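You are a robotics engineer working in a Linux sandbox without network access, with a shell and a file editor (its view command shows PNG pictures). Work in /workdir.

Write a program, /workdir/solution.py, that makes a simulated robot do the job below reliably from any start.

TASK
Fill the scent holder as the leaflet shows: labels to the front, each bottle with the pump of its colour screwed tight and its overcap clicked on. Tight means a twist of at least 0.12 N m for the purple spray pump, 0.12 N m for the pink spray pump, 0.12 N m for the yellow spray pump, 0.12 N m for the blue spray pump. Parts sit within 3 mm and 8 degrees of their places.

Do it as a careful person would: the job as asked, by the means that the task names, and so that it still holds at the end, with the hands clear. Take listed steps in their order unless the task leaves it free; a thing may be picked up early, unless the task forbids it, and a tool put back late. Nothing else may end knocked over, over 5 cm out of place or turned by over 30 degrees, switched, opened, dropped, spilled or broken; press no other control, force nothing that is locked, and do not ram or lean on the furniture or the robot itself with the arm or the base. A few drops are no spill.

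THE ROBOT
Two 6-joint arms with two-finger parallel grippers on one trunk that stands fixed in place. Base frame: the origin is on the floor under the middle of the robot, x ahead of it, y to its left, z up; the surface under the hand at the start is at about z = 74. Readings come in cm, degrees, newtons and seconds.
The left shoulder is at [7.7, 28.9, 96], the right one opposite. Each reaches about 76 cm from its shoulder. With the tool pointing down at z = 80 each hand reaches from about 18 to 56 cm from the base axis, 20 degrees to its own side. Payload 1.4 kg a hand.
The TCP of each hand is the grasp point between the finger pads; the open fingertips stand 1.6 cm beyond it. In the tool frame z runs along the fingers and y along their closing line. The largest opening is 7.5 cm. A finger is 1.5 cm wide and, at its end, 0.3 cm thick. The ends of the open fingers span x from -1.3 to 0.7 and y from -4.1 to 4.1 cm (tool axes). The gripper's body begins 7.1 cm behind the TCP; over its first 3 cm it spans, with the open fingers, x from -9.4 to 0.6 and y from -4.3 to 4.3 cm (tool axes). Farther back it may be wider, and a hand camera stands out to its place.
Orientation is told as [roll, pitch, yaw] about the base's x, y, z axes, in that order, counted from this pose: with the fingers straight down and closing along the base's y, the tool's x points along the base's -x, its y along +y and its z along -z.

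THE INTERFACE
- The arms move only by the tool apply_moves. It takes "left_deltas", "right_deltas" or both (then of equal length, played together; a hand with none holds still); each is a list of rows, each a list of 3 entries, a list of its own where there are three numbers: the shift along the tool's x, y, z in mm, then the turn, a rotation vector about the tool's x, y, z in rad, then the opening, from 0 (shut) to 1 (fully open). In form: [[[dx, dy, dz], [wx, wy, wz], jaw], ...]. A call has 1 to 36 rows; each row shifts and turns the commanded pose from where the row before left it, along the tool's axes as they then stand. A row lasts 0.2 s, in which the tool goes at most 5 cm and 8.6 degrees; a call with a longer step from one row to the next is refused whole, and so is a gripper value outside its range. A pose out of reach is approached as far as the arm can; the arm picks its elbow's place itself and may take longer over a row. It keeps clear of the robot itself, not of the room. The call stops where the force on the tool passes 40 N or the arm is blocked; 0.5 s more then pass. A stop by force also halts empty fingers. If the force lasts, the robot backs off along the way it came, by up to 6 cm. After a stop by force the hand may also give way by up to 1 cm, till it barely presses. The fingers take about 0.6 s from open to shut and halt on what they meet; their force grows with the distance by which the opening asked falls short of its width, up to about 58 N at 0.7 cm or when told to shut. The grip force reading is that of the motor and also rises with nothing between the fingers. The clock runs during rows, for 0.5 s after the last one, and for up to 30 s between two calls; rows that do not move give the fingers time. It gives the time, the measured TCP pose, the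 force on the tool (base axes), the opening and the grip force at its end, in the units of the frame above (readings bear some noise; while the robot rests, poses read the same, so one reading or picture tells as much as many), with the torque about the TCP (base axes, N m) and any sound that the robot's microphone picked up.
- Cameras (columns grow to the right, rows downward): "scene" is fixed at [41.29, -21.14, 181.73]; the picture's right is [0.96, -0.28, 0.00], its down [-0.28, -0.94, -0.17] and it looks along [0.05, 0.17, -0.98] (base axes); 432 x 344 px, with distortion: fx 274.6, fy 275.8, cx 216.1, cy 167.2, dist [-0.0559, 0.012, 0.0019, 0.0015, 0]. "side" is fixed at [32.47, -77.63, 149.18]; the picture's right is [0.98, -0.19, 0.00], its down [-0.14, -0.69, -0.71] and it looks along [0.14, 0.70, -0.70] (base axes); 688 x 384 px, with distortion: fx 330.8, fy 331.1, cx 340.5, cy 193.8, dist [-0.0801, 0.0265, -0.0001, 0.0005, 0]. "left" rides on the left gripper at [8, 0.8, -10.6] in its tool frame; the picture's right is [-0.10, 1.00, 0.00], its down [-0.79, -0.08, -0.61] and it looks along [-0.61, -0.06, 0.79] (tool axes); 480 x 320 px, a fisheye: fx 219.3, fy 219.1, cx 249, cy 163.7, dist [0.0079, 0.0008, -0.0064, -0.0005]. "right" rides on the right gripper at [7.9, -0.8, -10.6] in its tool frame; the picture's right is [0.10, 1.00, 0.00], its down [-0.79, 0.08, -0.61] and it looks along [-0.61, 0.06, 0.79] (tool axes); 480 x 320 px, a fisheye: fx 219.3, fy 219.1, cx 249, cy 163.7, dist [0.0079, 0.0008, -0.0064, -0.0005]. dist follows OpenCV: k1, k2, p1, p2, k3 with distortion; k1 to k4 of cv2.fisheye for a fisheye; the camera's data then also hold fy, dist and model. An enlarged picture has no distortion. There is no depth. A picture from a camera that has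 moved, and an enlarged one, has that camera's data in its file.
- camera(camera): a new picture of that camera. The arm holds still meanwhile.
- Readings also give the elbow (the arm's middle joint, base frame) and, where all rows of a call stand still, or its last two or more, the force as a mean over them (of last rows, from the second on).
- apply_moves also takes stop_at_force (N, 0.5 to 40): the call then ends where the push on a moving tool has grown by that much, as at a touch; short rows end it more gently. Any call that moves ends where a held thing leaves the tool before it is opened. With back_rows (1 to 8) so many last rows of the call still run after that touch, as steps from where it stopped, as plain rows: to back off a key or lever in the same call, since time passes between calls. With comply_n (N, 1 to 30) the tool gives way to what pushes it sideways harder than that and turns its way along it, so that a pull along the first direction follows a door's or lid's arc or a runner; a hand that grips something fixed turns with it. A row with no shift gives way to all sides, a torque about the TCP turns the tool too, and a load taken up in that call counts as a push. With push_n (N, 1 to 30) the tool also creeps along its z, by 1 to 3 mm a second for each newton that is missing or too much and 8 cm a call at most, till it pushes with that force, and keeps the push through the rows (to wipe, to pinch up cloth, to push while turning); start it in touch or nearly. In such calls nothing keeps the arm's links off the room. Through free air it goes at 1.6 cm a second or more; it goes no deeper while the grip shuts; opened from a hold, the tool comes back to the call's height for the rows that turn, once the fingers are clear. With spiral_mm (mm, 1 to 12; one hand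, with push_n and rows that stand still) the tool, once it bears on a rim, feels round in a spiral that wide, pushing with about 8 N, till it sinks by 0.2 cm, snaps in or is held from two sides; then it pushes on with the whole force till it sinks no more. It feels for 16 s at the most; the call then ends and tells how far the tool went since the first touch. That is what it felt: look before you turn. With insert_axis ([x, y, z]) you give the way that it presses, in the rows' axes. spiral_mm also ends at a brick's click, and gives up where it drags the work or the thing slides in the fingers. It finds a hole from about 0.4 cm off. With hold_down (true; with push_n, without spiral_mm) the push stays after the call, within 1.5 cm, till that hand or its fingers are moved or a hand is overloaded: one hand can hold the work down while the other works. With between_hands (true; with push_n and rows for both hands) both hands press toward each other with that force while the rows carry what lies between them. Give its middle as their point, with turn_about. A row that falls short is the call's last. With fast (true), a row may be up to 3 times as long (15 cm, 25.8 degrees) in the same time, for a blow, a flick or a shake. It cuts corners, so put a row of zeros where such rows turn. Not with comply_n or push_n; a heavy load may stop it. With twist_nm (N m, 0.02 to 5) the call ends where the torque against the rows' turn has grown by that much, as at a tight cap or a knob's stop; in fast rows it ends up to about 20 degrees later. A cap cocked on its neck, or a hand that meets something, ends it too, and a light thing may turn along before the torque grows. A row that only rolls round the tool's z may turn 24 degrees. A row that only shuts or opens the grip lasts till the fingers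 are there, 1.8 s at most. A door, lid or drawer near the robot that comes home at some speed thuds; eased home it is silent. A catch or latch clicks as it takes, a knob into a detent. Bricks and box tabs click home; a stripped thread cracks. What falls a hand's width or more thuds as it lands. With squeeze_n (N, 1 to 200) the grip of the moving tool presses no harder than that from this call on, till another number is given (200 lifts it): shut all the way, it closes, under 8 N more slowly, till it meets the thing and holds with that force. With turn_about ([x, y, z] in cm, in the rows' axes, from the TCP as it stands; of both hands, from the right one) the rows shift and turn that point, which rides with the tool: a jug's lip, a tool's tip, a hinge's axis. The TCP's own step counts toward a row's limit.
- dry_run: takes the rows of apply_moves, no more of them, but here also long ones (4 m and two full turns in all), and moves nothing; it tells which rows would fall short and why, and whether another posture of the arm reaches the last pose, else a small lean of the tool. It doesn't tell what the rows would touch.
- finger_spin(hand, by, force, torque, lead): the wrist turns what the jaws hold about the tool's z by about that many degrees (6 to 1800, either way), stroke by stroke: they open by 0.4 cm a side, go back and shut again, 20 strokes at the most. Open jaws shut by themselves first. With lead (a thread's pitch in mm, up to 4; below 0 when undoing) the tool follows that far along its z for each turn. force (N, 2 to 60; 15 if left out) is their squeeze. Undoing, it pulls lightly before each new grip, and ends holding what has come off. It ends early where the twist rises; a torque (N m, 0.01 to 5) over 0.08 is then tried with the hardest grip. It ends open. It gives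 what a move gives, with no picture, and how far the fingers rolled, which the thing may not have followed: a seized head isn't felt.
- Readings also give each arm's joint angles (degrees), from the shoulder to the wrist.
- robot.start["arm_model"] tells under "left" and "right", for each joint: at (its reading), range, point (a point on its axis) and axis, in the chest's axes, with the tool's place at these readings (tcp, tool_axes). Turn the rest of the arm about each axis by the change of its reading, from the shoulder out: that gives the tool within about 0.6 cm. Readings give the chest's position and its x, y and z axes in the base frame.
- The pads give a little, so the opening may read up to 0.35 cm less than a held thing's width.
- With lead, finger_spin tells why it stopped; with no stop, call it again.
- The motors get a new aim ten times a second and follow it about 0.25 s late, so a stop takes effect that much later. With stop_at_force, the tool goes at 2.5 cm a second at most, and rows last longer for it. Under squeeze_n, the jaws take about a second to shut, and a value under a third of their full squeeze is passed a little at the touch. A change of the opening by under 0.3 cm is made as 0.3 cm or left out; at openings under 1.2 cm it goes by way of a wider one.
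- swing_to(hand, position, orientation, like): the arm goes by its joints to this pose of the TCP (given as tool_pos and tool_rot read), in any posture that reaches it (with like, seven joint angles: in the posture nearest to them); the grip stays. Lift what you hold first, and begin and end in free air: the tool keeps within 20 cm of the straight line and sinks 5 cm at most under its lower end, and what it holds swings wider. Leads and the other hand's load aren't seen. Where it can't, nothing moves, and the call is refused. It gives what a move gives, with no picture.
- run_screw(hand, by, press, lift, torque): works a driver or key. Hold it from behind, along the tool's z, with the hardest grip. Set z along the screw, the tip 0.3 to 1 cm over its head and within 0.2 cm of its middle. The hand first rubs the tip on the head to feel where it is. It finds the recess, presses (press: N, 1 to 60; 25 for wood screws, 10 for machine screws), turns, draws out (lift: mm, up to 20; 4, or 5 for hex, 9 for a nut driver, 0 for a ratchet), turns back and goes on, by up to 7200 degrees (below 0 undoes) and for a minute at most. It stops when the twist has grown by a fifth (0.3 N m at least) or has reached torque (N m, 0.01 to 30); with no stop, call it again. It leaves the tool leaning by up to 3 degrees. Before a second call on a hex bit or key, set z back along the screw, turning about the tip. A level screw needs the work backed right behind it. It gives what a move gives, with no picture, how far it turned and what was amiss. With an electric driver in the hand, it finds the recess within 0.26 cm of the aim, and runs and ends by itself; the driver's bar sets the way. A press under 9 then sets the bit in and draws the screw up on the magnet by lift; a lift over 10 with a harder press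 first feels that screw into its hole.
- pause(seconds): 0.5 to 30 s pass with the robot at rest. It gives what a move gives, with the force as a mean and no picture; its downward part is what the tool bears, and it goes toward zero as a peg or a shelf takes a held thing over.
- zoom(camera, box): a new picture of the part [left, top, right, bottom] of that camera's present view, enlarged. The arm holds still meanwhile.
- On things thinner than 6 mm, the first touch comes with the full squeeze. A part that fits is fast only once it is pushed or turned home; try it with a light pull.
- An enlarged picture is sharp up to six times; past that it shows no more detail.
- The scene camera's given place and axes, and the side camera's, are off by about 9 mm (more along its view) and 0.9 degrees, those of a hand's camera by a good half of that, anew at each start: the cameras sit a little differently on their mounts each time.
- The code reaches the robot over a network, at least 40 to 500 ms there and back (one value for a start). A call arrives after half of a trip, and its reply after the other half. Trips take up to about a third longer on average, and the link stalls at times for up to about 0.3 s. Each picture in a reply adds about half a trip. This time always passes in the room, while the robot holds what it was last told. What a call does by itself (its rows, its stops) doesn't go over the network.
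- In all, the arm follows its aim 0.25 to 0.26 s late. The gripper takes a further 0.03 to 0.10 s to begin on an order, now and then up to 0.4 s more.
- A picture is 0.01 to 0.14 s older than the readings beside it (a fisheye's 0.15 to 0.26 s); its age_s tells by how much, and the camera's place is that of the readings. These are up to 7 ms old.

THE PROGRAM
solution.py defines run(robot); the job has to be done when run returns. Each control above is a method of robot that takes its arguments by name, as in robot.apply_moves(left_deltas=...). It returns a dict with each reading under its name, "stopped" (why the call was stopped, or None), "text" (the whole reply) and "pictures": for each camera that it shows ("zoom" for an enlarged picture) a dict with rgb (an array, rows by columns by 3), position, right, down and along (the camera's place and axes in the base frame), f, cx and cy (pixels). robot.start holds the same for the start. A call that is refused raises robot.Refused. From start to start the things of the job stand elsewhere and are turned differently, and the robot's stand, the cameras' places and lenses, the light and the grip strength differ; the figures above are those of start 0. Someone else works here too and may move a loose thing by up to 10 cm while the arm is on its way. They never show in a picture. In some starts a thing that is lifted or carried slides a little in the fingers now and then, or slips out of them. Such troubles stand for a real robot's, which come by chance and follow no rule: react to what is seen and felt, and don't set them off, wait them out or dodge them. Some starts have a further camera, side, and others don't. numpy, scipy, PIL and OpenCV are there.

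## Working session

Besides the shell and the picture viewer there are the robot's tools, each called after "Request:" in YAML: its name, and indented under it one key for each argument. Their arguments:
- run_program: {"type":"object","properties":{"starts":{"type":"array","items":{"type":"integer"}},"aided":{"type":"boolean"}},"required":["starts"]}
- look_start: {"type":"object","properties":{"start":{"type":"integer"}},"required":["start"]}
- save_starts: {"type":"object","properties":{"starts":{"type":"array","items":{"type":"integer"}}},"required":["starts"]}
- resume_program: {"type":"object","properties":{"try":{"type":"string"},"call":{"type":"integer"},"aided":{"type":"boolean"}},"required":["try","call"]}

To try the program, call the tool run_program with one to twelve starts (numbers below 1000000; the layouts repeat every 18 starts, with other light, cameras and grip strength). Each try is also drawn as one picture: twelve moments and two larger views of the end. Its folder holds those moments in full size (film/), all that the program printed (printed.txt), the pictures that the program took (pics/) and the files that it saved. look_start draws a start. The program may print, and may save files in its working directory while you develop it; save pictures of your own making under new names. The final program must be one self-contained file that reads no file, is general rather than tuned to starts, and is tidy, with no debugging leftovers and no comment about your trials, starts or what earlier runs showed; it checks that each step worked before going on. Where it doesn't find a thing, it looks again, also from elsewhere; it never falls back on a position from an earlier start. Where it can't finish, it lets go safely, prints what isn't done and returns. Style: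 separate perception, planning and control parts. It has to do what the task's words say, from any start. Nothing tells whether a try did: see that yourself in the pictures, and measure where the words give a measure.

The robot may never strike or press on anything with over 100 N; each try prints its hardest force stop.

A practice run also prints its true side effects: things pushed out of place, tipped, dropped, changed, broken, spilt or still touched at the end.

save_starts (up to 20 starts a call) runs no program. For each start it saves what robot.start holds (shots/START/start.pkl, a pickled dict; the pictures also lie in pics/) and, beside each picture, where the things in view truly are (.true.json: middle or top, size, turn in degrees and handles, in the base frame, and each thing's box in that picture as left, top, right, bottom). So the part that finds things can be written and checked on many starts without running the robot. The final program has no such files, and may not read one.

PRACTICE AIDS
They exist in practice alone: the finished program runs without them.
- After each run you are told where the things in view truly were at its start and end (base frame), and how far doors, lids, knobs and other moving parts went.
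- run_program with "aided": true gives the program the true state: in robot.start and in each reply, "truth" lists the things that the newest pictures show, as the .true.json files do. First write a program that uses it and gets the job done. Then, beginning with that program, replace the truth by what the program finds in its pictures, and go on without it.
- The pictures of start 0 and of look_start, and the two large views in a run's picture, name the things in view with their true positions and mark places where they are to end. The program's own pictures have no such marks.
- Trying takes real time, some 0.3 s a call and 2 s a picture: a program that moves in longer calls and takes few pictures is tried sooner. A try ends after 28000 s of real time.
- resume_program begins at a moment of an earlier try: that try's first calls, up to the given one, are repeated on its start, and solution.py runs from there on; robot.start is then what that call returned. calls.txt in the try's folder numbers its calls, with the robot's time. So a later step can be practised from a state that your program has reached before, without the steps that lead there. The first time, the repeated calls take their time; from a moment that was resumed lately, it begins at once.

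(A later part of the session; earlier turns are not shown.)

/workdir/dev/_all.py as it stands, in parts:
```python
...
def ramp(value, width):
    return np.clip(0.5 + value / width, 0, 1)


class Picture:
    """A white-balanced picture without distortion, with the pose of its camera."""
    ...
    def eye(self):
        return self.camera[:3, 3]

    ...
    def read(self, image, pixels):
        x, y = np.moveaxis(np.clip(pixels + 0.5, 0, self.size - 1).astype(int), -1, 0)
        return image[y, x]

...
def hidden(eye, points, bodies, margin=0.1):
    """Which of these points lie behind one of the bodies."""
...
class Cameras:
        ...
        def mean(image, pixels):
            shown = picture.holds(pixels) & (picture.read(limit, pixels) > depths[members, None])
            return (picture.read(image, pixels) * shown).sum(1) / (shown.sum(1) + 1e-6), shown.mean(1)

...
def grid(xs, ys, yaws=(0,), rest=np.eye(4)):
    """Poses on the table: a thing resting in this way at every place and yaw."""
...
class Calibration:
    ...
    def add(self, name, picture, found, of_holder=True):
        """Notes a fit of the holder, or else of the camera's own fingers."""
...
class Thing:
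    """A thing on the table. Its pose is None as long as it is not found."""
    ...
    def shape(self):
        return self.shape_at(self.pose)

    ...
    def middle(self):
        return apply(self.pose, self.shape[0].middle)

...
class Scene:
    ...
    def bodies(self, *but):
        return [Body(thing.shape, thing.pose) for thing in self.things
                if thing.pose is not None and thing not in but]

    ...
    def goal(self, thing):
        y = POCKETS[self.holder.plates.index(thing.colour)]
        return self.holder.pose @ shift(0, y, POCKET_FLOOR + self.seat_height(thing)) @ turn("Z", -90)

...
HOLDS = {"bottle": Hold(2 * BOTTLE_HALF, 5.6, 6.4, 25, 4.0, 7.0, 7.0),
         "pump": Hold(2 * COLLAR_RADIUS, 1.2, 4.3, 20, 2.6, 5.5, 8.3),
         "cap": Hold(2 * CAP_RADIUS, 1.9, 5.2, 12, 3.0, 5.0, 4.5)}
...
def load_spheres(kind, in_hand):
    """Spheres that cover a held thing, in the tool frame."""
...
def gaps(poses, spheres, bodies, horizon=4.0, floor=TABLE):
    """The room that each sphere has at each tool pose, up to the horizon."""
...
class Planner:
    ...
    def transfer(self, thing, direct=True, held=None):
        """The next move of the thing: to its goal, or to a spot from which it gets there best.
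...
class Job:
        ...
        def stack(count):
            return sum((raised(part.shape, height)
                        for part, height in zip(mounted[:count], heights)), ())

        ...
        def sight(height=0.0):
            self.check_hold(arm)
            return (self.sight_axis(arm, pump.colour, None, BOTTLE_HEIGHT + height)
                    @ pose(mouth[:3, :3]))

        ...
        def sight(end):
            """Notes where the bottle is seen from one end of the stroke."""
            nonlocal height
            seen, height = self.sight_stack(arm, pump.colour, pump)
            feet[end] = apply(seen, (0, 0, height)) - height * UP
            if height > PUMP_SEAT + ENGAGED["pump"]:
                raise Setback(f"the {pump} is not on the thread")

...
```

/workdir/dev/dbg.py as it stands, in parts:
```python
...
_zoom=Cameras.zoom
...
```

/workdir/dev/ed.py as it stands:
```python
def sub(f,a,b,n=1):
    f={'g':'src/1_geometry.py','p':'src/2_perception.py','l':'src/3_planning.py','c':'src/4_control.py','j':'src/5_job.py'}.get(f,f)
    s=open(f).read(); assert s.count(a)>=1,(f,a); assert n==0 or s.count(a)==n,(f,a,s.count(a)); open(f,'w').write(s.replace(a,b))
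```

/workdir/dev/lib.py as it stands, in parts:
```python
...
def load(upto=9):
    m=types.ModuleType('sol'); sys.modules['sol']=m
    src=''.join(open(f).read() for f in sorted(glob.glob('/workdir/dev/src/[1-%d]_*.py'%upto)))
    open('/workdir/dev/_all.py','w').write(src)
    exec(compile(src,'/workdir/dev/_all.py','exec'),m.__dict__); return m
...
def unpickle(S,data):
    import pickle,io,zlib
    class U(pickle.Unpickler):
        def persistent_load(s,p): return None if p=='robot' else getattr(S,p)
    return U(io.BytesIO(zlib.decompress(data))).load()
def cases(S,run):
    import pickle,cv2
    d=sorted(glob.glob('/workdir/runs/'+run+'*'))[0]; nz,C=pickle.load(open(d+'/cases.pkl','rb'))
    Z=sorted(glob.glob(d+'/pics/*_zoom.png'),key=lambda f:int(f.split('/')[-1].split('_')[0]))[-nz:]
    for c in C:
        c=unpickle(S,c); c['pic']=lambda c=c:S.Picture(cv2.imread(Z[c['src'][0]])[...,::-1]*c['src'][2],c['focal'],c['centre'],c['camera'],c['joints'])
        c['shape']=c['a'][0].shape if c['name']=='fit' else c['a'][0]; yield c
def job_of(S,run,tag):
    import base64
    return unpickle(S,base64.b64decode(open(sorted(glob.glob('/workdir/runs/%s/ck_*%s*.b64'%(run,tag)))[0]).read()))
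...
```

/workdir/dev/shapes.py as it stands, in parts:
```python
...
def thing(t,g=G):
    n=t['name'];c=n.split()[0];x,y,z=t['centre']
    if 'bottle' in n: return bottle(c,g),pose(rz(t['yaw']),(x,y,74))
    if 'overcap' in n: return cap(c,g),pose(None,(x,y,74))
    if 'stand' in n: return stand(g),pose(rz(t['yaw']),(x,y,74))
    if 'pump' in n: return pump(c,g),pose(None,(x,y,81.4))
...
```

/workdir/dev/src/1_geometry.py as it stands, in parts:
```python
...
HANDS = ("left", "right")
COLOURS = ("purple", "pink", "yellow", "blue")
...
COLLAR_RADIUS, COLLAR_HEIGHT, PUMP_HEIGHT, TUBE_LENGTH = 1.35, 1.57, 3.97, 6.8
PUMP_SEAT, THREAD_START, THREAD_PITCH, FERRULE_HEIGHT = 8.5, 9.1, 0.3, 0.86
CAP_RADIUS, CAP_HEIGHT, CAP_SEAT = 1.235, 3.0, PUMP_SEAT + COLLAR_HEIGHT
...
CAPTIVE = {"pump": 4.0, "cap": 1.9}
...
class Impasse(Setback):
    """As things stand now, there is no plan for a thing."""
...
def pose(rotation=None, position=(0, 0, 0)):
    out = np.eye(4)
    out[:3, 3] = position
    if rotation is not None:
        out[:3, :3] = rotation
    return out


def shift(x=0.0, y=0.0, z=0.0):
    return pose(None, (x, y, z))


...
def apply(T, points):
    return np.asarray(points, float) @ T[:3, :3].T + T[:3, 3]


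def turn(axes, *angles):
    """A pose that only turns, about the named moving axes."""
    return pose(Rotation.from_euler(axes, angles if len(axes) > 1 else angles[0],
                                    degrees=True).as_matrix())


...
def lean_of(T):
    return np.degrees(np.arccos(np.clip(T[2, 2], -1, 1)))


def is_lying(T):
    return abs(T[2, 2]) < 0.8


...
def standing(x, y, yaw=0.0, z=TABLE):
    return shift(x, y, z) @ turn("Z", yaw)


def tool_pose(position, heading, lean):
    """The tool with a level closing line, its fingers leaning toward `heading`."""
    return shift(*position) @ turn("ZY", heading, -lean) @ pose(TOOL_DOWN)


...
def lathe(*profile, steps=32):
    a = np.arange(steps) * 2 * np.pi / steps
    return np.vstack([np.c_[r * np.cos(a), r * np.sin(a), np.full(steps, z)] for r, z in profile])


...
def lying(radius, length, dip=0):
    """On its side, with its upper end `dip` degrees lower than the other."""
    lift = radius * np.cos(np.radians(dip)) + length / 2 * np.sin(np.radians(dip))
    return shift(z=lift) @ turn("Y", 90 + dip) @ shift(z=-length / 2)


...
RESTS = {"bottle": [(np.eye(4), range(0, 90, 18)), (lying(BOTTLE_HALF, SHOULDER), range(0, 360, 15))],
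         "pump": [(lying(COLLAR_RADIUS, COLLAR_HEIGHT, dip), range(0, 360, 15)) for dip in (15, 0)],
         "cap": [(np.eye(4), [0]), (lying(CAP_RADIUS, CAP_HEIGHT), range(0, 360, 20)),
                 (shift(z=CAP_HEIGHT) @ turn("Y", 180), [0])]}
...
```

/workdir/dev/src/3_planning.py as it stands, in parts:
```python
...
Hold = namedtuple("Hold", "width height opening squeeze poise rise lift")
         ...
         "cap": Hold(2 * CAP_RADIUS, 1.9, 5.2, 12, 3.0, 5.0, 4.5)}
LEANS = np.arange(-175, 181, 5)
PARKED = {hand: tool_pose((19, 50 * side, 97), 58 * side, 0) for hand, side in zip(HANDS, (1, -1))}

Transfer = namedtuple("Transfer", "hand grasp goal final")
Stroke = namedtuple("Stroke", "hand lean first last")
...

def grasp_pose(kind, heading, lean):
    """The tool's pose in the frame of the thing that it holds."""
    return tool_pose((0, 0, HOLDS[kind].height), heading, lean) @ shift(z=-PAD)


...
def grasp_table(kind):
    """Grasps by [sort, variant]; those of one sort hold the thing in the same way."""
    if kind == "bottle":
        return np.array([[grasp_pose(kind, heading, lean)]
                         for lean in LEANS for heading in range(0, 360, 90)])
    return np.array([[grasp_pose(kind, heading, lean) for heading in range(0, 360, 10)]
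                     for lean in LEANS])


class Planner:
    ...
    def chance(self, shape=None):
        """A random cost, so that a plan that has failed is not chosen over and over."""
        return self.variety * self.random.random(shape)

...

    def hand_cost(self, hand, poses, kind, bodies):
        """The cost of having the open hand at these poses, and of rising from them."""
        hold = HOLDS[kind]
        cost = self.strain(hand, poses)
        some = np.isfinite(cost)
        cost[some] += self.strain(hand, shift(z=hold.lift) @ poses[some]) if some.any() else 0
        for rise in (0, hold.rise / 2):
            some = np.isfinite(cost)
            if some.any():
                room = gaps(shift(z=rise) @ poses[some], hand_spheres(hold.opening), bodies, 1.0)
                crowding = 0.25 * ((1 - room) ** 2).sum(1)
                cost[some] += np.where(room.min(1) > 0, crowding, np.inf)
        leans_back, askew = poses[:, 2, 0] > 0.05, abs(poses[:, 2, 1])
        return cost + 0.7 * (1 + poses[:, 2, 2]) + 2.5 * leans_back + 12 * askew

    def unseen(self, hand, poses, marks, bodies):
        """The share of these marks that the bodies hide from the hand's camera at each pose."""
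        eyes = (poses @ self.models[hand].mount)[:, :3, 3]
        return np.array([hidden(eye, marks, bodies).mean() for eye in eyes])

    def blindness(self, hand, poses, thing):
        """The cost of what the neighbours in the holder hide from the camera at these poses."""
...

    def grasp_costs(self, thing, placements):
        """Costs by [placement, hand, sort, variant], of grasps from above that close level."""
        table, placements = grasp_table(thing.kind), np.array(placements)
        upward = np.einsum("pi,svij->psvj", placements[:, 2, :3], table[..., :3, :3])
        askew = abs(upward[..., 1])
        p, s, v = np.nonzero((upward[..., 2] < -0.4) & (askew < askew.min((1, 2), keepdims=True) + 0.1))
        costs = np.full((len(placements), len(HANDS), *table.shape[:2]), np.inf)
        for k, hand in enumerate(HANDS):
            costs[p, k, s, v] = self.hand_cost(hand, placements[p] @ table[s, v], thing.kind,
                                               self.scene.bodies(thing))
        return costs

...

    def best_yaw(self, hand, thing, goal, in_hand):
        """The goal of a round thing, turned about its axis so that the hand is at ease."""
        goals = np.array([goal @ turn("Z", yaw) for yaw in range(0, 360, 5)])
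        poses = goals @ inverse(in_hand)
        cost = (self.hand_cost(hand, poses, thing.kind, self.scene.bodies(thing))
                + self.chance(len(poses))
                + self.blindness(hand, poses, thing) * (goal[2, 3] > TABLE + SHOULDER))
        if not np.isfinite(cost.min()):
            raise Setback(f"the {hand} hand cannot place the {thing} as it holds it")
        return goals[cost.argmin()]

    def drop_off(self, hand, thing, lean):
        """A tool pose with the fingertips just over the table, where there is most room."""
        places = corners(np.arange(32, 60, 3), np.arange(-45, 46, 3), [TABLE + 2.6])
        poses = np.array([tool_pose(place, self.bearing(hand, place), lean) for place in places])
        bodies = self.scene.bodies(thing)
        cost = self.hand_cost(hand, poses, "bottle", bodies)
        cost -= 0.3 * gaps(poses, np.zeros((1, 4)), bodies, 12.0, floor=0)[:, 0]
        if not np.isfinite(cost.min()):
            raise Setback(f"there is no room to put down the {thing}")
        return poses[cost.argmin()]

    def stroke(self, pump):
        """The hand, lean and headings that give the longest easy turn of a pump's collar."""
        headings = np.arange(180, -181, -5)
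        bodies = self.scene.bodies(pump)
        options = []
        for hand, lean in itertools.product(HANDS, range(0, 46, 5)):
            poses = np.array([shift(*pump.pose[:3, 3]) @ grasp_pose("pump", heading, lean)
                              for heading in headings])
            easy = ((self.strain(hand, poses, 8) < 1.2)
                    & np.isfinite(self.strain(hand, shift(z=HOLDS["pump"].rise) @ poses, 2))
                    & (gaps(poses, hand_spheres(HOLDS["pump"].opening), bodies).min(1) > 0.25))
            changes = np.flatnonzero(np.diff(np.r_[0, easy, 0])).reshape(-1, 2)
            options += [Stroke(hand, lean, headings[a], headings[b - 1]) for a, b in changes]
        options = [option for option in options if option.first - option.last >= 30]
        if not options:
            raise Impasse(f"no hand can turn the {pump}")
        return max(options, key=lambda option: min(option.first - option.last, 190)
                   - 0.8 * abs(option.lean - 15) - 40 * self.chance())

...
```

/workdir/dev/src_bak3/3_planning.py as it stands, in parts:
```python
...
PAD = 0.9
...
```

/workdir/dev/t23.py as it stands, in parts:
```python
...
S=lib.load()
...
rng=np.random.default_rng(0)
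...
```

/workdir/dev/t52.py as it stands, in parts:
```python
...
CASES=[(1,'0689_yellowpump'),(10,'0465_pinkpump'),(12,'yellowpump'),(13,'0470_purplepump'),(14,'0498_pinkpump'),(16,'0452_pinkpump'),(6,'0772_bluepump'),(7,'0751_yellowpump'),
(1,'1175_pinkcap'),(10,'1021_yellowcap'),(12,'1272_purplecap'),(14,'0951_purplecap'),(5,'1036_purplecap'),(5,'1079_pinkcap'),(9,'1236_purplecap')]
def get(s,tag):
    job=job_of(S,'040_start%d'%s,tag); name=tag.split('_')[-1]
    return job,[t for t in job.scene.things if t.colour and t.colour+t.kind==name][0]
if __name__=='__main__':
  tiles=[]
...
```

```bash
cd /workdir/dev && python3 - <<'E'
from ed import sub
sub('j','''             onward=0.0):''','''             onward=0.0, joins=False):''')
sub('j','''        the thing must then go down freely to that depth. If the edge comes up with the thing,
        the two have joined, and are set down again.''','''        the thing must then go down freely to that depth. With `joins`, it may take hold of the
        bottle unfelt; a bottle that is seen to come up with it is set down again.''')
sub('j','''            if gate[2, 3] > first[2, 3] + 0.45 and self.held.kind in CAPTIVE and not onward:''','''            if joins and gate[2, 3] > first[2, 3] + 0.42:''')
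sub('j','''THREAD_START + 0.2, ahead=0.17)''','''THREAD_START + 0.2, ahead=0.17, joins=True)''')
sub('j','''lambda: sight(FERRULE_HEIGHT), FERRULE_HEIGHT)''','''lambda: sight(FERRULE_HEIGHT), FERRULE_HEIGHT, joins=True)''')
E
cp -r src src_bak7; cat t23.py | head -30
cat > t54.py <<'E'
# share of random resting poses of pumps and caps that have a plan
import sys,time,multiprocessing as mp
from lib import *; S=load(); globals().update({k:v for k,v in S.__dict__.items() if not k.startswith('__')})
from t52 import CASES
def refresh(job):
    for t in job.scene.things:
        if not hasattr(t,'odds') and hasattr(Thing(t.kind),'odds'): t.odds=Thing(t.kind).odds; t.odds[0]=8
    return job
def one(a):
    kind,k=a; rng=np.random.default_rng(k); s=[7,9,12,6][k%4]
    job=refresh(job_of(S,'040_start%d'%s,'bluebottle')); sc=job.scene; n=rng.integers(4)
    def put(t): t.pose=sc.goal(t); t.placed=t.done=True
    for i,c in enumerate(COLOURS):
        if kind!='pump' or i<n: put(sc.pumps[c])
        if kind!='pump' and i<n: put(sc.caps[c])
    t=(sc.pumps if kind=='pump' else sc.caps)[COLOURS[n]]; src=t.pose[:2,3]; g=sc.goal(t)[:2,3]
    while True:
        xy=src+rng.uniform(0,0.7)*(g-src)+rng.normal(0,6,2)
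        rest={'pump':lying(COLLAR_RADIUS,COLLAR_HEIGHT),'cap':lying(CAP_RADIUS,CAP_HEIGHT),'updown':shift(z=CAP_HEIGHT)@turn('Y',180)}[kind]
        T=standing(*xy,rng.uniform(0,360))@rest
        sp=load_spheres(t.kind,np.eye(4))
        if gaps(T[None],sp,sc.bodies(t),floor=0).min()>-0.1: break
    t.pose=T; t0=time.time(); steps=[]
    for _ in range(4):
        try: p=job.planner.transfer(t)
        except Impasse: steps.append('X'); break
        h=getattr(p,'hold',None); steps.append('F' if p.final else 'u' if h is None or h is HOLDS[t.kind] else 'm')
        if p.final: break
        t.pose=p.goal
        if is_lying(t.pose):
            t.pose=standing(*t.middle[:2],np.degrees(np.arctan2(t.pose[1,2],t.pose[0,2])))@(rest if kind!='updown' else lying(CAP_RADIUS,CAP_HEIGHT))
        else: t.pose=standing(*t.pose[:2,3])
    return ''.join(steps),time.time()-t0,xy,k
if __name__=='__main__':
    from collections import Counter
    with mp.Pool(int(sys.argv[2]) if len(sys.argv)>2 else 4) as P:
        for kind in sys.argv[1].split(','):
            R=P.map(one,[(kind,k) for k in range(60)]); print(kind,Counter(r[0] for r in R),'time %.1f max %.1f'%(np.mean([r[1] for r in R]),max(r[1] for r in R)))
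            print('  failed',[(r[3],*r[2].round().astype(int).tolist()) for r in R if not r[0].endswith('F')])
E
nproc; OMP_NUM_THREADS=1 timeout 560 python3 t54.py pump,cap,updown
```

```text
import lib,time,numpy as np,sys,copy
S=lib.load()
from sol import *
def tz(T): return 'xyz %s head %.0f lean %.0f'%(T[:3,3].round(1),heading_of(T),180-lean_of(T))
def pz(T): return 'xyz %s yaw %.0f lean %.0f'%(T[:3,3].round(1),yaw_of(T),lean_of(T))
rng=np.random.default_rng(0)
for step,tag,ri in ((0,'purplebottle',1),(1,'purplepump',0),(2,'purplecap',1),(2,'purplecap',2)):
    for trial in range(7):
        job=lib.job_of(S,'037_start0',tag); sc=job.scene
        t=sc.parts('pink')[step]
        while 1:
            xy=rng.uniform([30,-45 if step else -15],[62,10 if step else 40])
            t.pose=standing(*xy,rng.uniform(0,360))@RESTS[t.kind][ri][0]
            if step==0 and ri==1: t.pose=t.pose@turn('Z',90*rng.integers(4))
            if gaps(t.pose[None],load_spheres(t.kind,np.eye(4)),sc.bodies(t),floor=0).min()>0.5: break
        t.label_odds=np.array([8.,0,0,0]); print(t,pz(t.pose),'axis',t.pose[:3,2].round(2))
        for k in range(5):
            t0=time.time()
            try: p=job.planner.transfer(t)
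            except Setback as e: print('    FAIL',t,e); break
            print('    ',p.hand,tz(t.pose@p.grasp),'|',('final '+(tz(p.goal@p.grasp))) if p.final else pz(p.goal),'%.1fs'%(time.time()-t0))
            t.pose=p.goal
            if p.final: break
2
pump Counter({'X': 42, 'uF': 17, 'F': 1}) time 4.3 max 5.3
  failed [(0, 58, -13), (1, 54, -12), (2, 57, -19), (3, 45, -28), (4, 61, -25), (6, 60, -7), (7, 52, -26), (9, 57, -3), (10, 52, -29), (11, 60, -22), (12, 55, -13), (13, 59, -14), (15, 56, -23), (17, 62, -39), (18, 59, -12), (19, 63, -26), (20, 61, -23), (21, 55, -3), (23, 56, -10), (24, 46, -18), (26, 64, -16), (29, 59, -18), (31, 57, -51), (32, 52, -19), (34, 55, 2), (36, 52, -19), (39, 64, -36), (41, 57, -13), (43, 48, -40), (45, 57, -12), (46, 55, -15), (47, 61, -19), (48, 56, -13), (50, 57, -14), (51, 49, -25), (52, 62, -34), (53, 51, -13), (54, 62, -2), (55, 44, -23), (56, 65, -20), (57, 55, -29), (59, 62, -25)]
cap Counter({'uF': 29, 'F': 19, 'X': 12}) time 4.2 max 7.4
  failed [(0, 49, -36), (1, 50, -15), (11, 53, -12), (13, 53, -13), (19, 49, -23), (27, 48, -25), (34, 60, 4), (38, 46, -13), (43, 39, -34), (44, 43, -14), (53, 53, -20), (54, 54, -4)]
updown Counter({'X': 60}) time 5.7 max 7.2
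  failed [(0, 49, -36), (1, 50, -15), (2, 39, -44), (3, 41, -33), (4, 38, -18), (5, 39, -20), (6, 31, -20), (7, 42, -28), (8, 38, -13), (9, 37, -25), (10, 37, -30), (11, 53, -12), (12, 37, -29), (13, 53, -13), (14, 33, -29), (15, 34, -29), (16, 42, -26), (17, 38, -26), (18, 48, -28), (19, 49, -23), (20, 39, -46), (21, 37, -8), (22, 33, -35), (23, 44, -25), (24, 35, -26), (25, 38, -34), (26, 48, -21), (27, 48, -25), (28, 44, -15), (29, 47, -18), (30, 37, -11), (31, 47, -34), (32, 46, -26), (33, 51, -16), (34, 60, 4), (35, 32, -25), (36, 40, -27), (37, 35, 4), (38, 46, -13), (39, 42, -31), (40, 39, -10), (41, 43, -23), (42, 46, -19), (43, 39, -34), (44, 43, -14), (45, 48, -19), (46, 52, -16), (47, 33, -21), (48, 42, 2), (49, 35, -23), (50, 49, -27), (51, 38, -24), (52, 46, -30), (53, 53, -20), (54, 54, -4), (55, 41, -14), (56, 45, -17), (57, 33, -13), (58, 37, -14), (59, 54, -23)]
```

```bash
cd /workdir/dev && diff -rq src src_bak7; python3 - <<'E'
from ed import sub
sub('l','''LEANS = np.arange(-175, 181, 5)
''','''# Makeshift holds for things that lie awkwardly: a pump by its tube, a cap by its two ends.
TUBE_HOLDS = [Hold(0.4, height, 2.0, 10, 1.4, 4.5, 4.5) for height in (-3.0, -5.5)]
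END_HOLD = Hold(CAP_HEIGHT, CAP_HEIGHT / 2, 4.2, 12, 2.2, 5.0, 4.5)
LEANS = np.arange(-175, 181, 5)
''')
sub('l','''"hand grasp goal final")''','''"hand hold grasp goal final")''')
sub('l','''def grasp_pose(kind, heading, lean):
    """The tool's pose in the frame of the thing that it holds."""
    return tool_pose((0, 0, HOLDS[kind].height), heading, lean) @ shift(z=-PAD)
''','''def grasp_pose(hold, heading, lean):
    """The tool's pose in the frame of the thing that it holds."""
    return tool_pose((0, 0, hold.height), heading, lean) @ shift(z=-PAD)
''')
sub('l','''    """Grasps by [sort, variant]; those of one sort hold the thing in the same way."""
    if kind == "bottle":
        return np.array([[grasp_pose(kind, heading, lean)]
                         for lean in LEANS for heading in range(0, 360, 90)])
    return np.array([[grasp_pose(kind, heading, lean) for heading in range(0, 360, 10)]
                     for lean in LEANS])
''','''    """Grasps by [sort, variant], and each sort's hold. One sort's variants hold a thing alike."""
    hold, headings = HOLDS[kind], range(0, 360, 90) if kind == "bottle" else [0]
    sorts = [(hold, grasp_pose(hold, heading, lean)) for lean in LEANS for heading in headings]
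    if kind == "pump":
        sorts += [(tube, grasp_pose(tube, 0, lean)) for tube in TUBE_HOLDS
                  for lean in LEANS[1::2] if abs(abs(lean) - 90) < 45]
    elif kind == "cap":
        sorts += [(END_HOLD, grasp_pose(END_HOLD, 0, 90) @ turn("Z", roll)) for roll in (90, -90)]
    holds, grasps = zip(*sorts)
    turns = [turn("Z", heading) for heading in ([0] if kind == "bottle" else range(0, 360, 10))]
    return np.array(grasps)[:, None].__rmatmul__(np.array(turns)), holds
''')
sub('l','''np.array(grasps)[:, None].__rmatmul__(np.array(turns)), holds''','''np.array(turns) @ np.array(grasps)[:, None], holds''')
sub('l','''    def hand_cost(self, hand, poses, kind, bodies):
        """The cost of having the open hand at these poses, and of rising from them."""
        hold = HOLDS[kind]
''','''    def hand_cost(self, hand, poses, hold, bodies):
        """The cost of having the open hand at these poses, and of rising from them."""
''')
old=open('src/3_planning.py').read()
a=old.index('    def grasp_costs'); b=old.index('    def best_yaw')
new='''    def grasp_costs(self, thing, placements, slant=0.1):
        """Costs by [placement, hand, sort, variant], of grasps from above that close level.

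        On a tube, the closing line may slope by `slant`.
        """
        (table, holds), placements = grasp_table(thing.kind), np.array(placements)
        upward = np.einsum("pi,svij->psvj", placements[:, 2, :3], table[..., :3, :3])
        askew = abs(upward[..., 1]) - abs(upward[..., 1]).min((1, 2), keepdims=True)
        costs = np.full((len(placements), len(HANDS), *table.shape[:2]), np.inf)
        for hold in dict.fromkeys(holds):
            usable = (upward[..., 2] < -0.4) & (askew < (slant if hold in TUBE_HOLDS else 0.1))
            usable[:, [other != hold for other in holds]] = False
            if hold != HOLDS[thing.kind]:
                usable[[not is_lying(T) for T in placements]] = False
            p, s, v = np.nonzero(usable)
            for k, hand in enumerate(HANDS if len(p) else ()):
                costs[p, k, s, v] = self.hand_cost(hand, placements[p] @ table[s, v], hold,
                                                   self.scene.bodies(thing))
        return costs

    def first_costs(self, thing):
        """Costs by [hand, sort, variant] of taking the thing, in plain sight, from where it is."""
        costs = self.grasp_costs(thing, [thing.pose], 0.45)[0]
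        poses, hold = thing.pose @ grasp_table(thing.kind)[0], HOLDS[thing.kind]
        marks = apply(thing.pose, lathe(*[(hold.width / 2, hold.height + z) for z in (-0.5, 1)],
                                        steps=8))
        for hand, cost in zip(HANDS, costs):
            some = np.isfinite(cost)
            cost[some] += 6 * self.unseen(hand, poses[some], marks, self.scene.bodies(thing))
        return costs + self.chance(costs.shape)

    def final_costs(self, thing):
        """Costs by [hand, sort] of putting the thing in its place."""
        goal = self.scene.goal(thing)
        costs, poses = self.grasp_costs(thing, [goal])[0], goal @ grasp_table(thing.kind)[0]
        costs[:, poses[..., 2, 0] > 0.05] = np.inf
        for hand, cost in zip(HANDS, costs):
            some = np.isfinite(cost)
            cost[some] += self.blindness(hand, poses[some], thing)
        return costs.min(-1)

    def free_spots(self, thing, may_lie):
        """Poses on the table, with room around, in which the thing may be set down."""
        spots, xs, ys = [], (32, 37, 42), np.arange(-30, 31, 6)
        square = thing.kind == "bottle"
        rests = [rest for rest, _ in RESTS[thing.kind][:2]]
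        if thing.kind == "cap" and thing.pose[2, 2] < -0.8:
            rests = [lying(CAP_RADIUS, CAP_HEIGHT, 20)]
        for rest in rests:
            if not is_lying(rest):
                spots += list(grid(xs, ys, range(0, 360, 15) if square else [0], rest))
            elif may_lie:
                for roll in range(0, 360, 90) if square else [0]:
                    spots += list(grid(xs, ys, range(0, 360, 30 if square else 15),
                                       shift(z=0.3) @ rest @ turn("Z", roll)))
        if not spots:
            return []
        spots = np.array(spots)
        room = gaps(spots, load_spheres(thing.kind, np.eye(4)), self.scene.bodies(thing), floor=0)
        return list(spots[room.min(1) > 3.5])

    def transfer(self, thing, direct=True, held=None):
        """The next move of the thing: to its goal, or to a spot from which it gets there best.

        `held` names the hand, the hold and the thing's pose in the hand, if it is held already.
        """
        (table, holds), now = grasp_table(thing.kind), self.first_costs(thing)
        if held:
            hand, hold, in_hand = held
            likeness = np.einsum("svij,ji->sv", table[..., :3, :3], in_hand[:3, :3]).max(1)
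            likeness[[other != hold for other in holds]] = -np.inf
            now[:] = np.inf
            now[HANDS.index(hand), likeness.argmax()] = 0
        first, last = now.min(-1), self.final_costs(thing)
        places, ways = [self.scene.goal(thing)], [last + (0 if direct else np.inf)]
        spots = []
        if np.isfinite(first.min()) and (first + ways[0]).min() > 5:
            spots = self.free_spots(thing, bool(held) or thing.pose[2, 2] < 0.8)
        if spots:
            lies = np.array([is_lying(spot) for spot in spots])[:, None, None]
            costs = self.grasp_costs(thing, spots).min(-1) + 1.5 * lies + self.chance(lies.shape)
            if thing.kind == "bottle" and not thing.label_known:
                costs += 1 - np.array(spots)[:, :1, 1:2]
            finish = np.where(lies & (not direct and thing.kind == "bottle"), np.inf, last)
            by_spot = np.full(costs.shape, np.inf)
            for _ in range(3):
                onward = (costs + np.minimum(finish, by_spot.min(0))).min((1, 2), keepdims=True)
                by_spot = costs + onward + 2
            places, ways = places + spots, ways + list(by_spot)
        total = first + np.array(ways)
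        if not np.isfinite(total.min()):
            raise Impasse(f"no hand can bring the {thing} to its place")
        place, hand, sort = np.unravel_index(total.argmin(), total.shape)
        return Transfer(HANDS[hand], holds[sort], table[sort, now[hand, sort].argmin()],
                        places[place], place == 0)

'''
open('src/3_planning.py','w').write(old[:a]+new+old[b:])
sub('l','''self.hand_cost(hand, poses, thing.kind, self.scene.bodies(thing))
                + self.chance''','''self.hand_cost(hand, poses, hold, self.scene.bodies(thing))
                + self.chance''')
sub('l','def best_yaw(self, hand, thing, goal, in_hand):','def best_yaw(self, hand, thing, goal, hold, in_hand):')
sub('l','self.hand_cost(hand, poses, "bottle", bodies)','self.hand_cost(hand, poses, HOLDS["bottle"], bodies)')
sub('l','grasp_pose("pump", heading, lean)','grasp_pose(HOLDS["pump"], heading, lean)')
E
OMP_NUM_THREADS=1 timeout 570 python3 t54.py pump 2
```

```text
pump Counter({'mF': 33, 'X': 20, 'uF': 6, 'F': 1}) time 2.7 max 4.6
  failed [(0, 58, -13), (3, 45, -28), (4, 61, -25), (12, 55, -13), (15, 56, -23), (21, 55, -3), (24, 46, -18), (31, 57, -51), (32, 52, -19), (36, 52, -19), (39, 64, -36), (41, 57, -13), (43, 48, -40), (45, 57, -12), (46, 55, -15), (48, 56, -13), (50, 57, -14), (52, 62, -34), (54, 62, -2), (56, 65, -20)]
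```

```bash
cd /workdir/dev && cat > t55.py <<'E'
import sys
from t54 import *
def setup(kind,k):
    rng=np.random.default_rng(k); s=[7,9,12,6][k%4]
    job=refresh(job_of(S,'040_start%d'%s,'bluebottle')); sc=job.scene; n=rng.integers(4)
    def put(t): t.pose=sc.goal(t); t.placed=t.done=True
    for i,c in enumerate(COLOURS):
        if kind!='pump' or i<n: put(sc.pumps[c])
        if kind!='pump' and i<n: put(sc.caps[c])
    t=(sc.pumps if kind=='pump' else sc.caps)[COLOURS[n]]; src=t.pose[:2,3]; g=sc.goal(t)[:2,3]
    while True:
        xy=src+rng.uniform(0,0.7)*(g-src)+rng.normal(0,6,2)
        rest={'pump':lying(COLLAR_RADIUS,COLLAR_HEIGHT),'cap':lying(CAP_RADIUS,CAP_HEIGHT),'updown':shift(z=CAP_HEIGHT)@turn('Y',180)}[kind]
        T=standing(*xy,rng.uniform(0,360))@rest
        if gaps(T[None],load_spheres(t.kind,np.eye(4)),sc.bodies(t),floor=0).min()>-0.1: break
    t.pose=T; return job,t
if __name__=='__main__':
  tiles=[]
  for k in map(int,sys.argv[2].split(',')):
    job,t=setup(sys.argv[1],k); P=job.planner
    im=np.full((240,320,3),255,np.uint8); px=lambda p:np.int32(np.c_[110-p[:,1]*3.8,350-p[:,0]*3.8])
    for o in job.scene.things:
        for so in o.shape:
            cv2.polylines(im,[cv2.convexHull(px(apply(o.pose,so.points)))],True,(0,0,255) if o is t else (120,120,120))
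    c=P.first_costs(t); b=job.scene.bodies; job.scene.bodies=lambda *a:[]; c2=P.first_costs(t); job.scene.bodies=b
    # free roll
    n=0
    if t.kind=='pump':
        tab,holds=grasp_table('pump')
        for d in (-50,-25,25,50):
            for hold in TUBE_HOLDS:
                g=(t.pose@tab[[h==hold for h in holds]]@turn('Z',d)).reshape(-1,4,4); g=g[(g[:,2,2]<-0.4)&(abs(g[:,2,1])<0.45)]
                n+=sum(np.isfinite(P.hand_cost(h,g,hold._replace(opening=2.6),job.scene.bodies(t))).sum() for h in HANDS)
    cv2.putText(im,'%d %d/%d roll %d'%(k,np.isfinite(c).sum(),np.isfinite(c2).sum(),n),(3,232),0,0.6,(0,0,0),1); tiles.append(im)
  tiles+=[tiles[0]*0+255]*(-len(tiles)%5)
  cv2.imwrite('m.png',np.vstack([np.hstack(tiles[i:i+5]) for i in range(0,len(tiles),5)]))
E
python3 t55.py pump 0,3,4,12,15,21,24,31,32,36,39,41,43,45,46,48,50,52,54,56
```

```text
(no output)
```

View /workdir/dev/m.png

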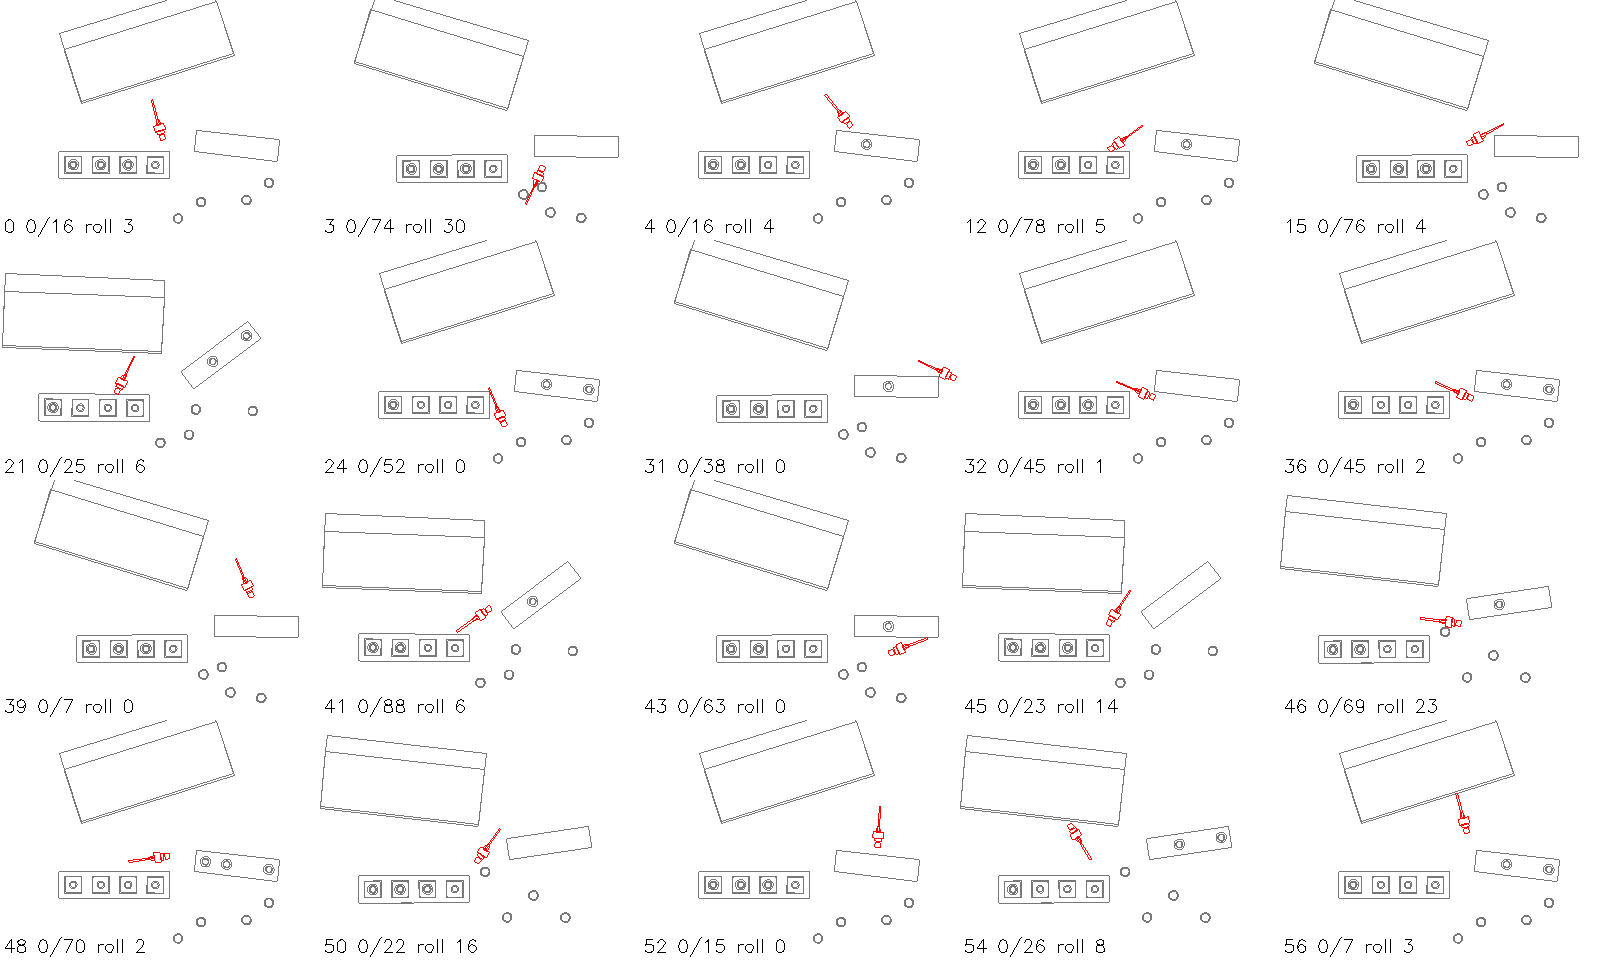

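```bash
cd /workdir/dev && python3 - <<'E'
from ed import sub
sub('l','''# Makeshift holds for things that lie awkwardly: a pump by its tube, a cap by its two ends.
TUBE_HOLDS = [Hold(0.4, height, 2.0, 10, 1.4, 4.5, 4.5) for height in (-3.0, -5.5)]
''','''# Makeshift holds for things that lie awkwardly: a cap by its two ends, a pump by its tube.
# The fingers may meet the tube at one of the SKEWS; it swivels into line as they close.
TUBE_HOLDS = [Hold(0.4, height, 2.6, 10, 1.4, 4.5, 4.5) for height in (-3.0, -5.5)]
SKEWS = (0, 20, -20, 40, -40)
''')
sub('l','"hand hold grasp goal final")','"hand hold grasp skew goal final")')
sub('l','''    def grasp_costs(self, thing, placements, slant=0.1):
        """Costs by [placement, hand, sort, variant], of grasps from above that close level.

        On a tube, the closing line may slope by `slant`.
        """
        (table, holds), placements = grasp_table(thing.kind), np.array(placements)
''','''    def grasp_costs(self, thing, placements, slope=0.1, skew=0):
        """Costs by [placement, hand, sort, variant], of grasps from above that close level.

        On a tube, the closing line may have this slope, and be turned by `skew`.
        """
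        (table, holds), placements = grasp_table(thing.kind), np.array(placements)
        table = table @ turn("Z", skew)
''')
sub('l','''            usable = (upward[..., 2] < -0.4) & (askew < (slant if hold in TUBE_HOLDS else 0.1))
''','''            usable = (upward[..., 2] < -0.4) & (askew < slope if hold in TUBE_HOLDS
                                                else (askew < 0.1) & (skew == 0))
''')
sub('l','''        """Costs by [hand, sort, variant] of taking the thing, in plain sight, from where it is."""
        costs = self.grasp_costs(thing, [thing.pose], 0.45)[0]
        poses, hold = thing.pose @ grasp_table(thing.kind)[0], HOLDS[thing.kind]
''','''        """Costs by [hand, sort, variant, skew] of taking the thing, in sight, from where it is."""
        costs = np.stack([self.grasp_costs(thing, [thing.pose], 0.45, skew)[0] + abs(skew) / 20
                          for skew in SKEWS], -1)
        poses = thing.pose @ grasp_table(thing.kind)[0][:, :, None] @ [turn("Z", s) for s in SKEWS]
        hold = HOLDS[thing.kind]
''')
sub('l','''        first, last = now.min(-1), self.final_costs(thing)''','''        first, last = now.min((2, 3)), self.final_costs(thing)''')
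sub('l','''        return Transfer(HANDS[hand], holds[sort], table[sort, now[hand, sort].argmin()],
                        places[place], place == 0)''','''        variant, skew = divmod(now[hand, sort].argmin(), len(SKEWS))
        return Transfer(HANDS[hand], holds[sort], table[sort, variant], SKEWS[skew], places[place],
                        place == 0)''')
E
OMP_NUM_THREADS=1 timeout 570 python3 t54.py pump,cap,updown 2
```

```text
pump Counter({'mF': 45, 'X': 8, 'uF': 6, 'F': 1}) time 3.7 max 4.8
  failed [(4, 61, -25), (24, 46, -18), (31, 57, -51), (36, 52, -19), (39, 64, -36), (43, 48, -40), (48, 56, -13), (52, 62, -34)]
cap Counter({'uF': 20, 'F': 19, 'mF': 13, 'X': 8}) time 2.2 max 4.2
  failed [(0, 49, -36), (11, 53, -12), (13, 53, -13), (19, 49, -23), (27, 48, -25), (34, 60, 4), (53, 53, -20), (54, 54, -4)]
updown Counter({'uF': 56, 'X': 4}) time 1.9 max 2.2
  failed [(11, 53, -12), (19, 49, -23), (54, 54, -4), (59, 54, -23)]
```

```bash
cd /workdir/dev && python3 - <<'E'
from ed import sub
sub('p','''def read_plates(picture, holder, others):''','''def hollow_evidence(picture, T, others):
    """For the cap's two ends, the open one first: above 0 speaks for a dark hollow there."""
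    evidence, brightness = np.zeros(2), picture.rgb.sum(2)
    wall = lathe(*[(0.8 * CAP_RADIUS, z) for z in np.linspace(0.3, CAP_HEIGHT - 0.3, 7)], steps=12)
    usual = np.percentile(picture.read(brightness, picture.pixels(apply(T, wall))), 65)
    for k, end in enumerate(T @ LOOKALIKES["cap"]):
        toward = picture.eye - end[:3, 3]
        facing = -end[:3, 2] @ toward / np.linalg.norm(toward)
        points = apply(end, lathe((0.25, 0), (0.5, 0), (0.7, 0), steps=12))
        pixels = picture.pixels(points)
        if facing > 0.25 and picture.holds(pixels).all() and not hidden(picture.eye, points, others).any():
            darkness = 1 - np.median(picture.read(brightness, pixels)) / usual
            evidence[k] = ramp(facing - 0.35, 0.2) * (10 * ramp(darkness - 0.4, 0.2) - 5)
            DBG.append((k, facing, darkness))
    return evidence


DBG = []
def read_plates(picture, holder, others):''')
sub('g','''def raised(shape, height):''','''# The turns that leave a thing's outline as it is, but move its label or its open end.
LOOKALIKES = {"bottle": np.array([turn("Z", yaw) for yaw in range(0, 360, 90)]),
              "cap": np.array([np.eye(4), shift(z=CAP_HEIGHT) @ turn("Y", 180)])}


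def raised(shape, height):''')
E
cat > t56.py <<'E'
import sys
from lib import *; S=load(); globals().update({k:v for k,v in S.__dict__.items() if not k.startswith('__')})
import pickle
R=[]
for d in sorted(glob.glob('/workdir/runs/%s_*'%sys.argv[1])):
    run=d.split('/')[-1]
    if not glob.glob(d+'/cases.pkl'): continue
    seen=set()
    nz,C=pickle.load(open(d+'/cases.pkl','rb')); Z=sorted(glob.glob(d+'/pics/*_zoom.png'),key=lambda f:int(f.split('/')[-1].split('_')[0]))[-nz:]
    for c in C:
        c=unpickle(S,c); shape=c['a'][0].shape if c['name']!='search' else c['a'][0]
        if c['name']!='search' or len(shape)!=3 or abs(shape[0].points[:,2].max()-CAP_HEIGHT)>.01 or c['r'].score<0.7 or c['joints'] is None or c['n'] in seen: continue
        seen.add(c['n']); pic=Picture(cv2.imread(Z[c['src'][0]])[...,::-1]*c['src'][2],c['focal'],c['centre'],c['camera'],c['joints'])
        T=c['r'].pose; S.DBG.clear(); hollow_evidence(pic,T,c['a'][3])
        for k,f,dk in S.DBG:
            p=pic.pixels(apply(T,shape[0].middle)); r=2.4*pic.focal/np.linalg.norm(pic.eye-T[:3,3])
            im=cv2.warpAffine(pic.rgb,np.array([[-40/r,0,40+p[0]*40/r],[0,-40/r,40+p[1]*40/r]]),(80,80))
            R.append((dk,f,k,run,c['n'],lean_of(T),np.clip(im[...,::-1]*280,0,255).astype(np.uint8)))
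R.sort(key=lambda r:-r[0]); print(len(R),np.histogram([r[0] for r in R],np.arange(-1,1.01,.1))[0])
tiles=[]
for r in R[:int(sys.argv[2])]:
    im=r[-1].copy(); cv2.putText(im,'%.2f %.1f'%r[:2],(1,10),0,0.38,(0,255,255),1); tiles.append(im)
tiles+=[tiles[0]*0]*(-len(tiles)%18)
cv2.imwrite('m.png',np.vstack([np.hstack(tiles[i:i+18]) for i in range(0,len(tiles),18)]))
E
timeout 550 python3 t56.py 040 144
```

```text
301 [ 1  0  3  0  4  7  3  5 19 81 37 18 13  1 10 41 47 11  0  0]
```

View /workdir/dev/m.png

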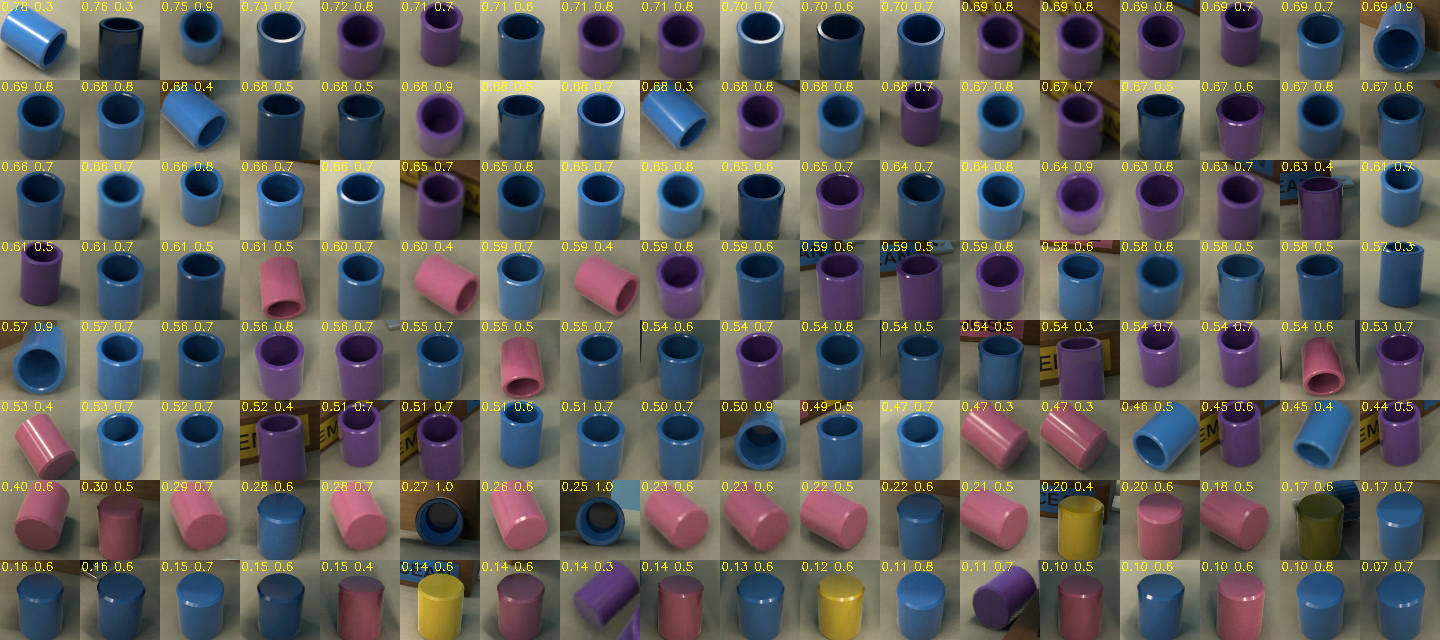

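```bash
cd /workdir/dev && python3 - <<'E'
from ed import sub
s=open('src/2_perception.py').read()
a=s.index('def hollow_evidence'); b=s.index('DBG = []')
s=s[:a]+'''def hollow_evidence(picture, T, others):
    """For the cap's two ends, the open one first: above 0 speaks for a dark hollow there."""
    evidence = np.zeros(2)
    for k, end in enumerate(T @ LOOKALIKES["cap"]):
        toward = picture.eye - end[:3, 3]
        facing = -end[:3, 2] @ toward / np.linalg.norm(toward)
        points = apply(end, lathe((0.3, 0), (0.6, 0), (CAP_RADIUS - 0.13, 0)))
        pixels = picture.pixels(points)
        if picture.holds(pixels).all() and hidden(picture.eye, points, others).mean() < 0.2:
            *middle, rim = picture.read(picture.rgb, pixels).sum(1).reshape(3, -1)
            darkness = 1 - np.median(middle) / (np.median(rim) + 0.01)
            evidence[k] = ramp(facing - 0.35, 0.2) * (10 * ramp(darkness - 0.25, 0.2) - 5)
            if facing > 0.25: DBG.append((k, facing, darkness))
    return evidence


'''+s[b:]
open('src/2_perception.py','w').write(s)
E
timeout 550 python3 t56.py 040 144
```

```text
301 [  0   0   0   0   0   0   0   0   1  44 143   6   0   1  11  27  27  36
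   5   0]
```

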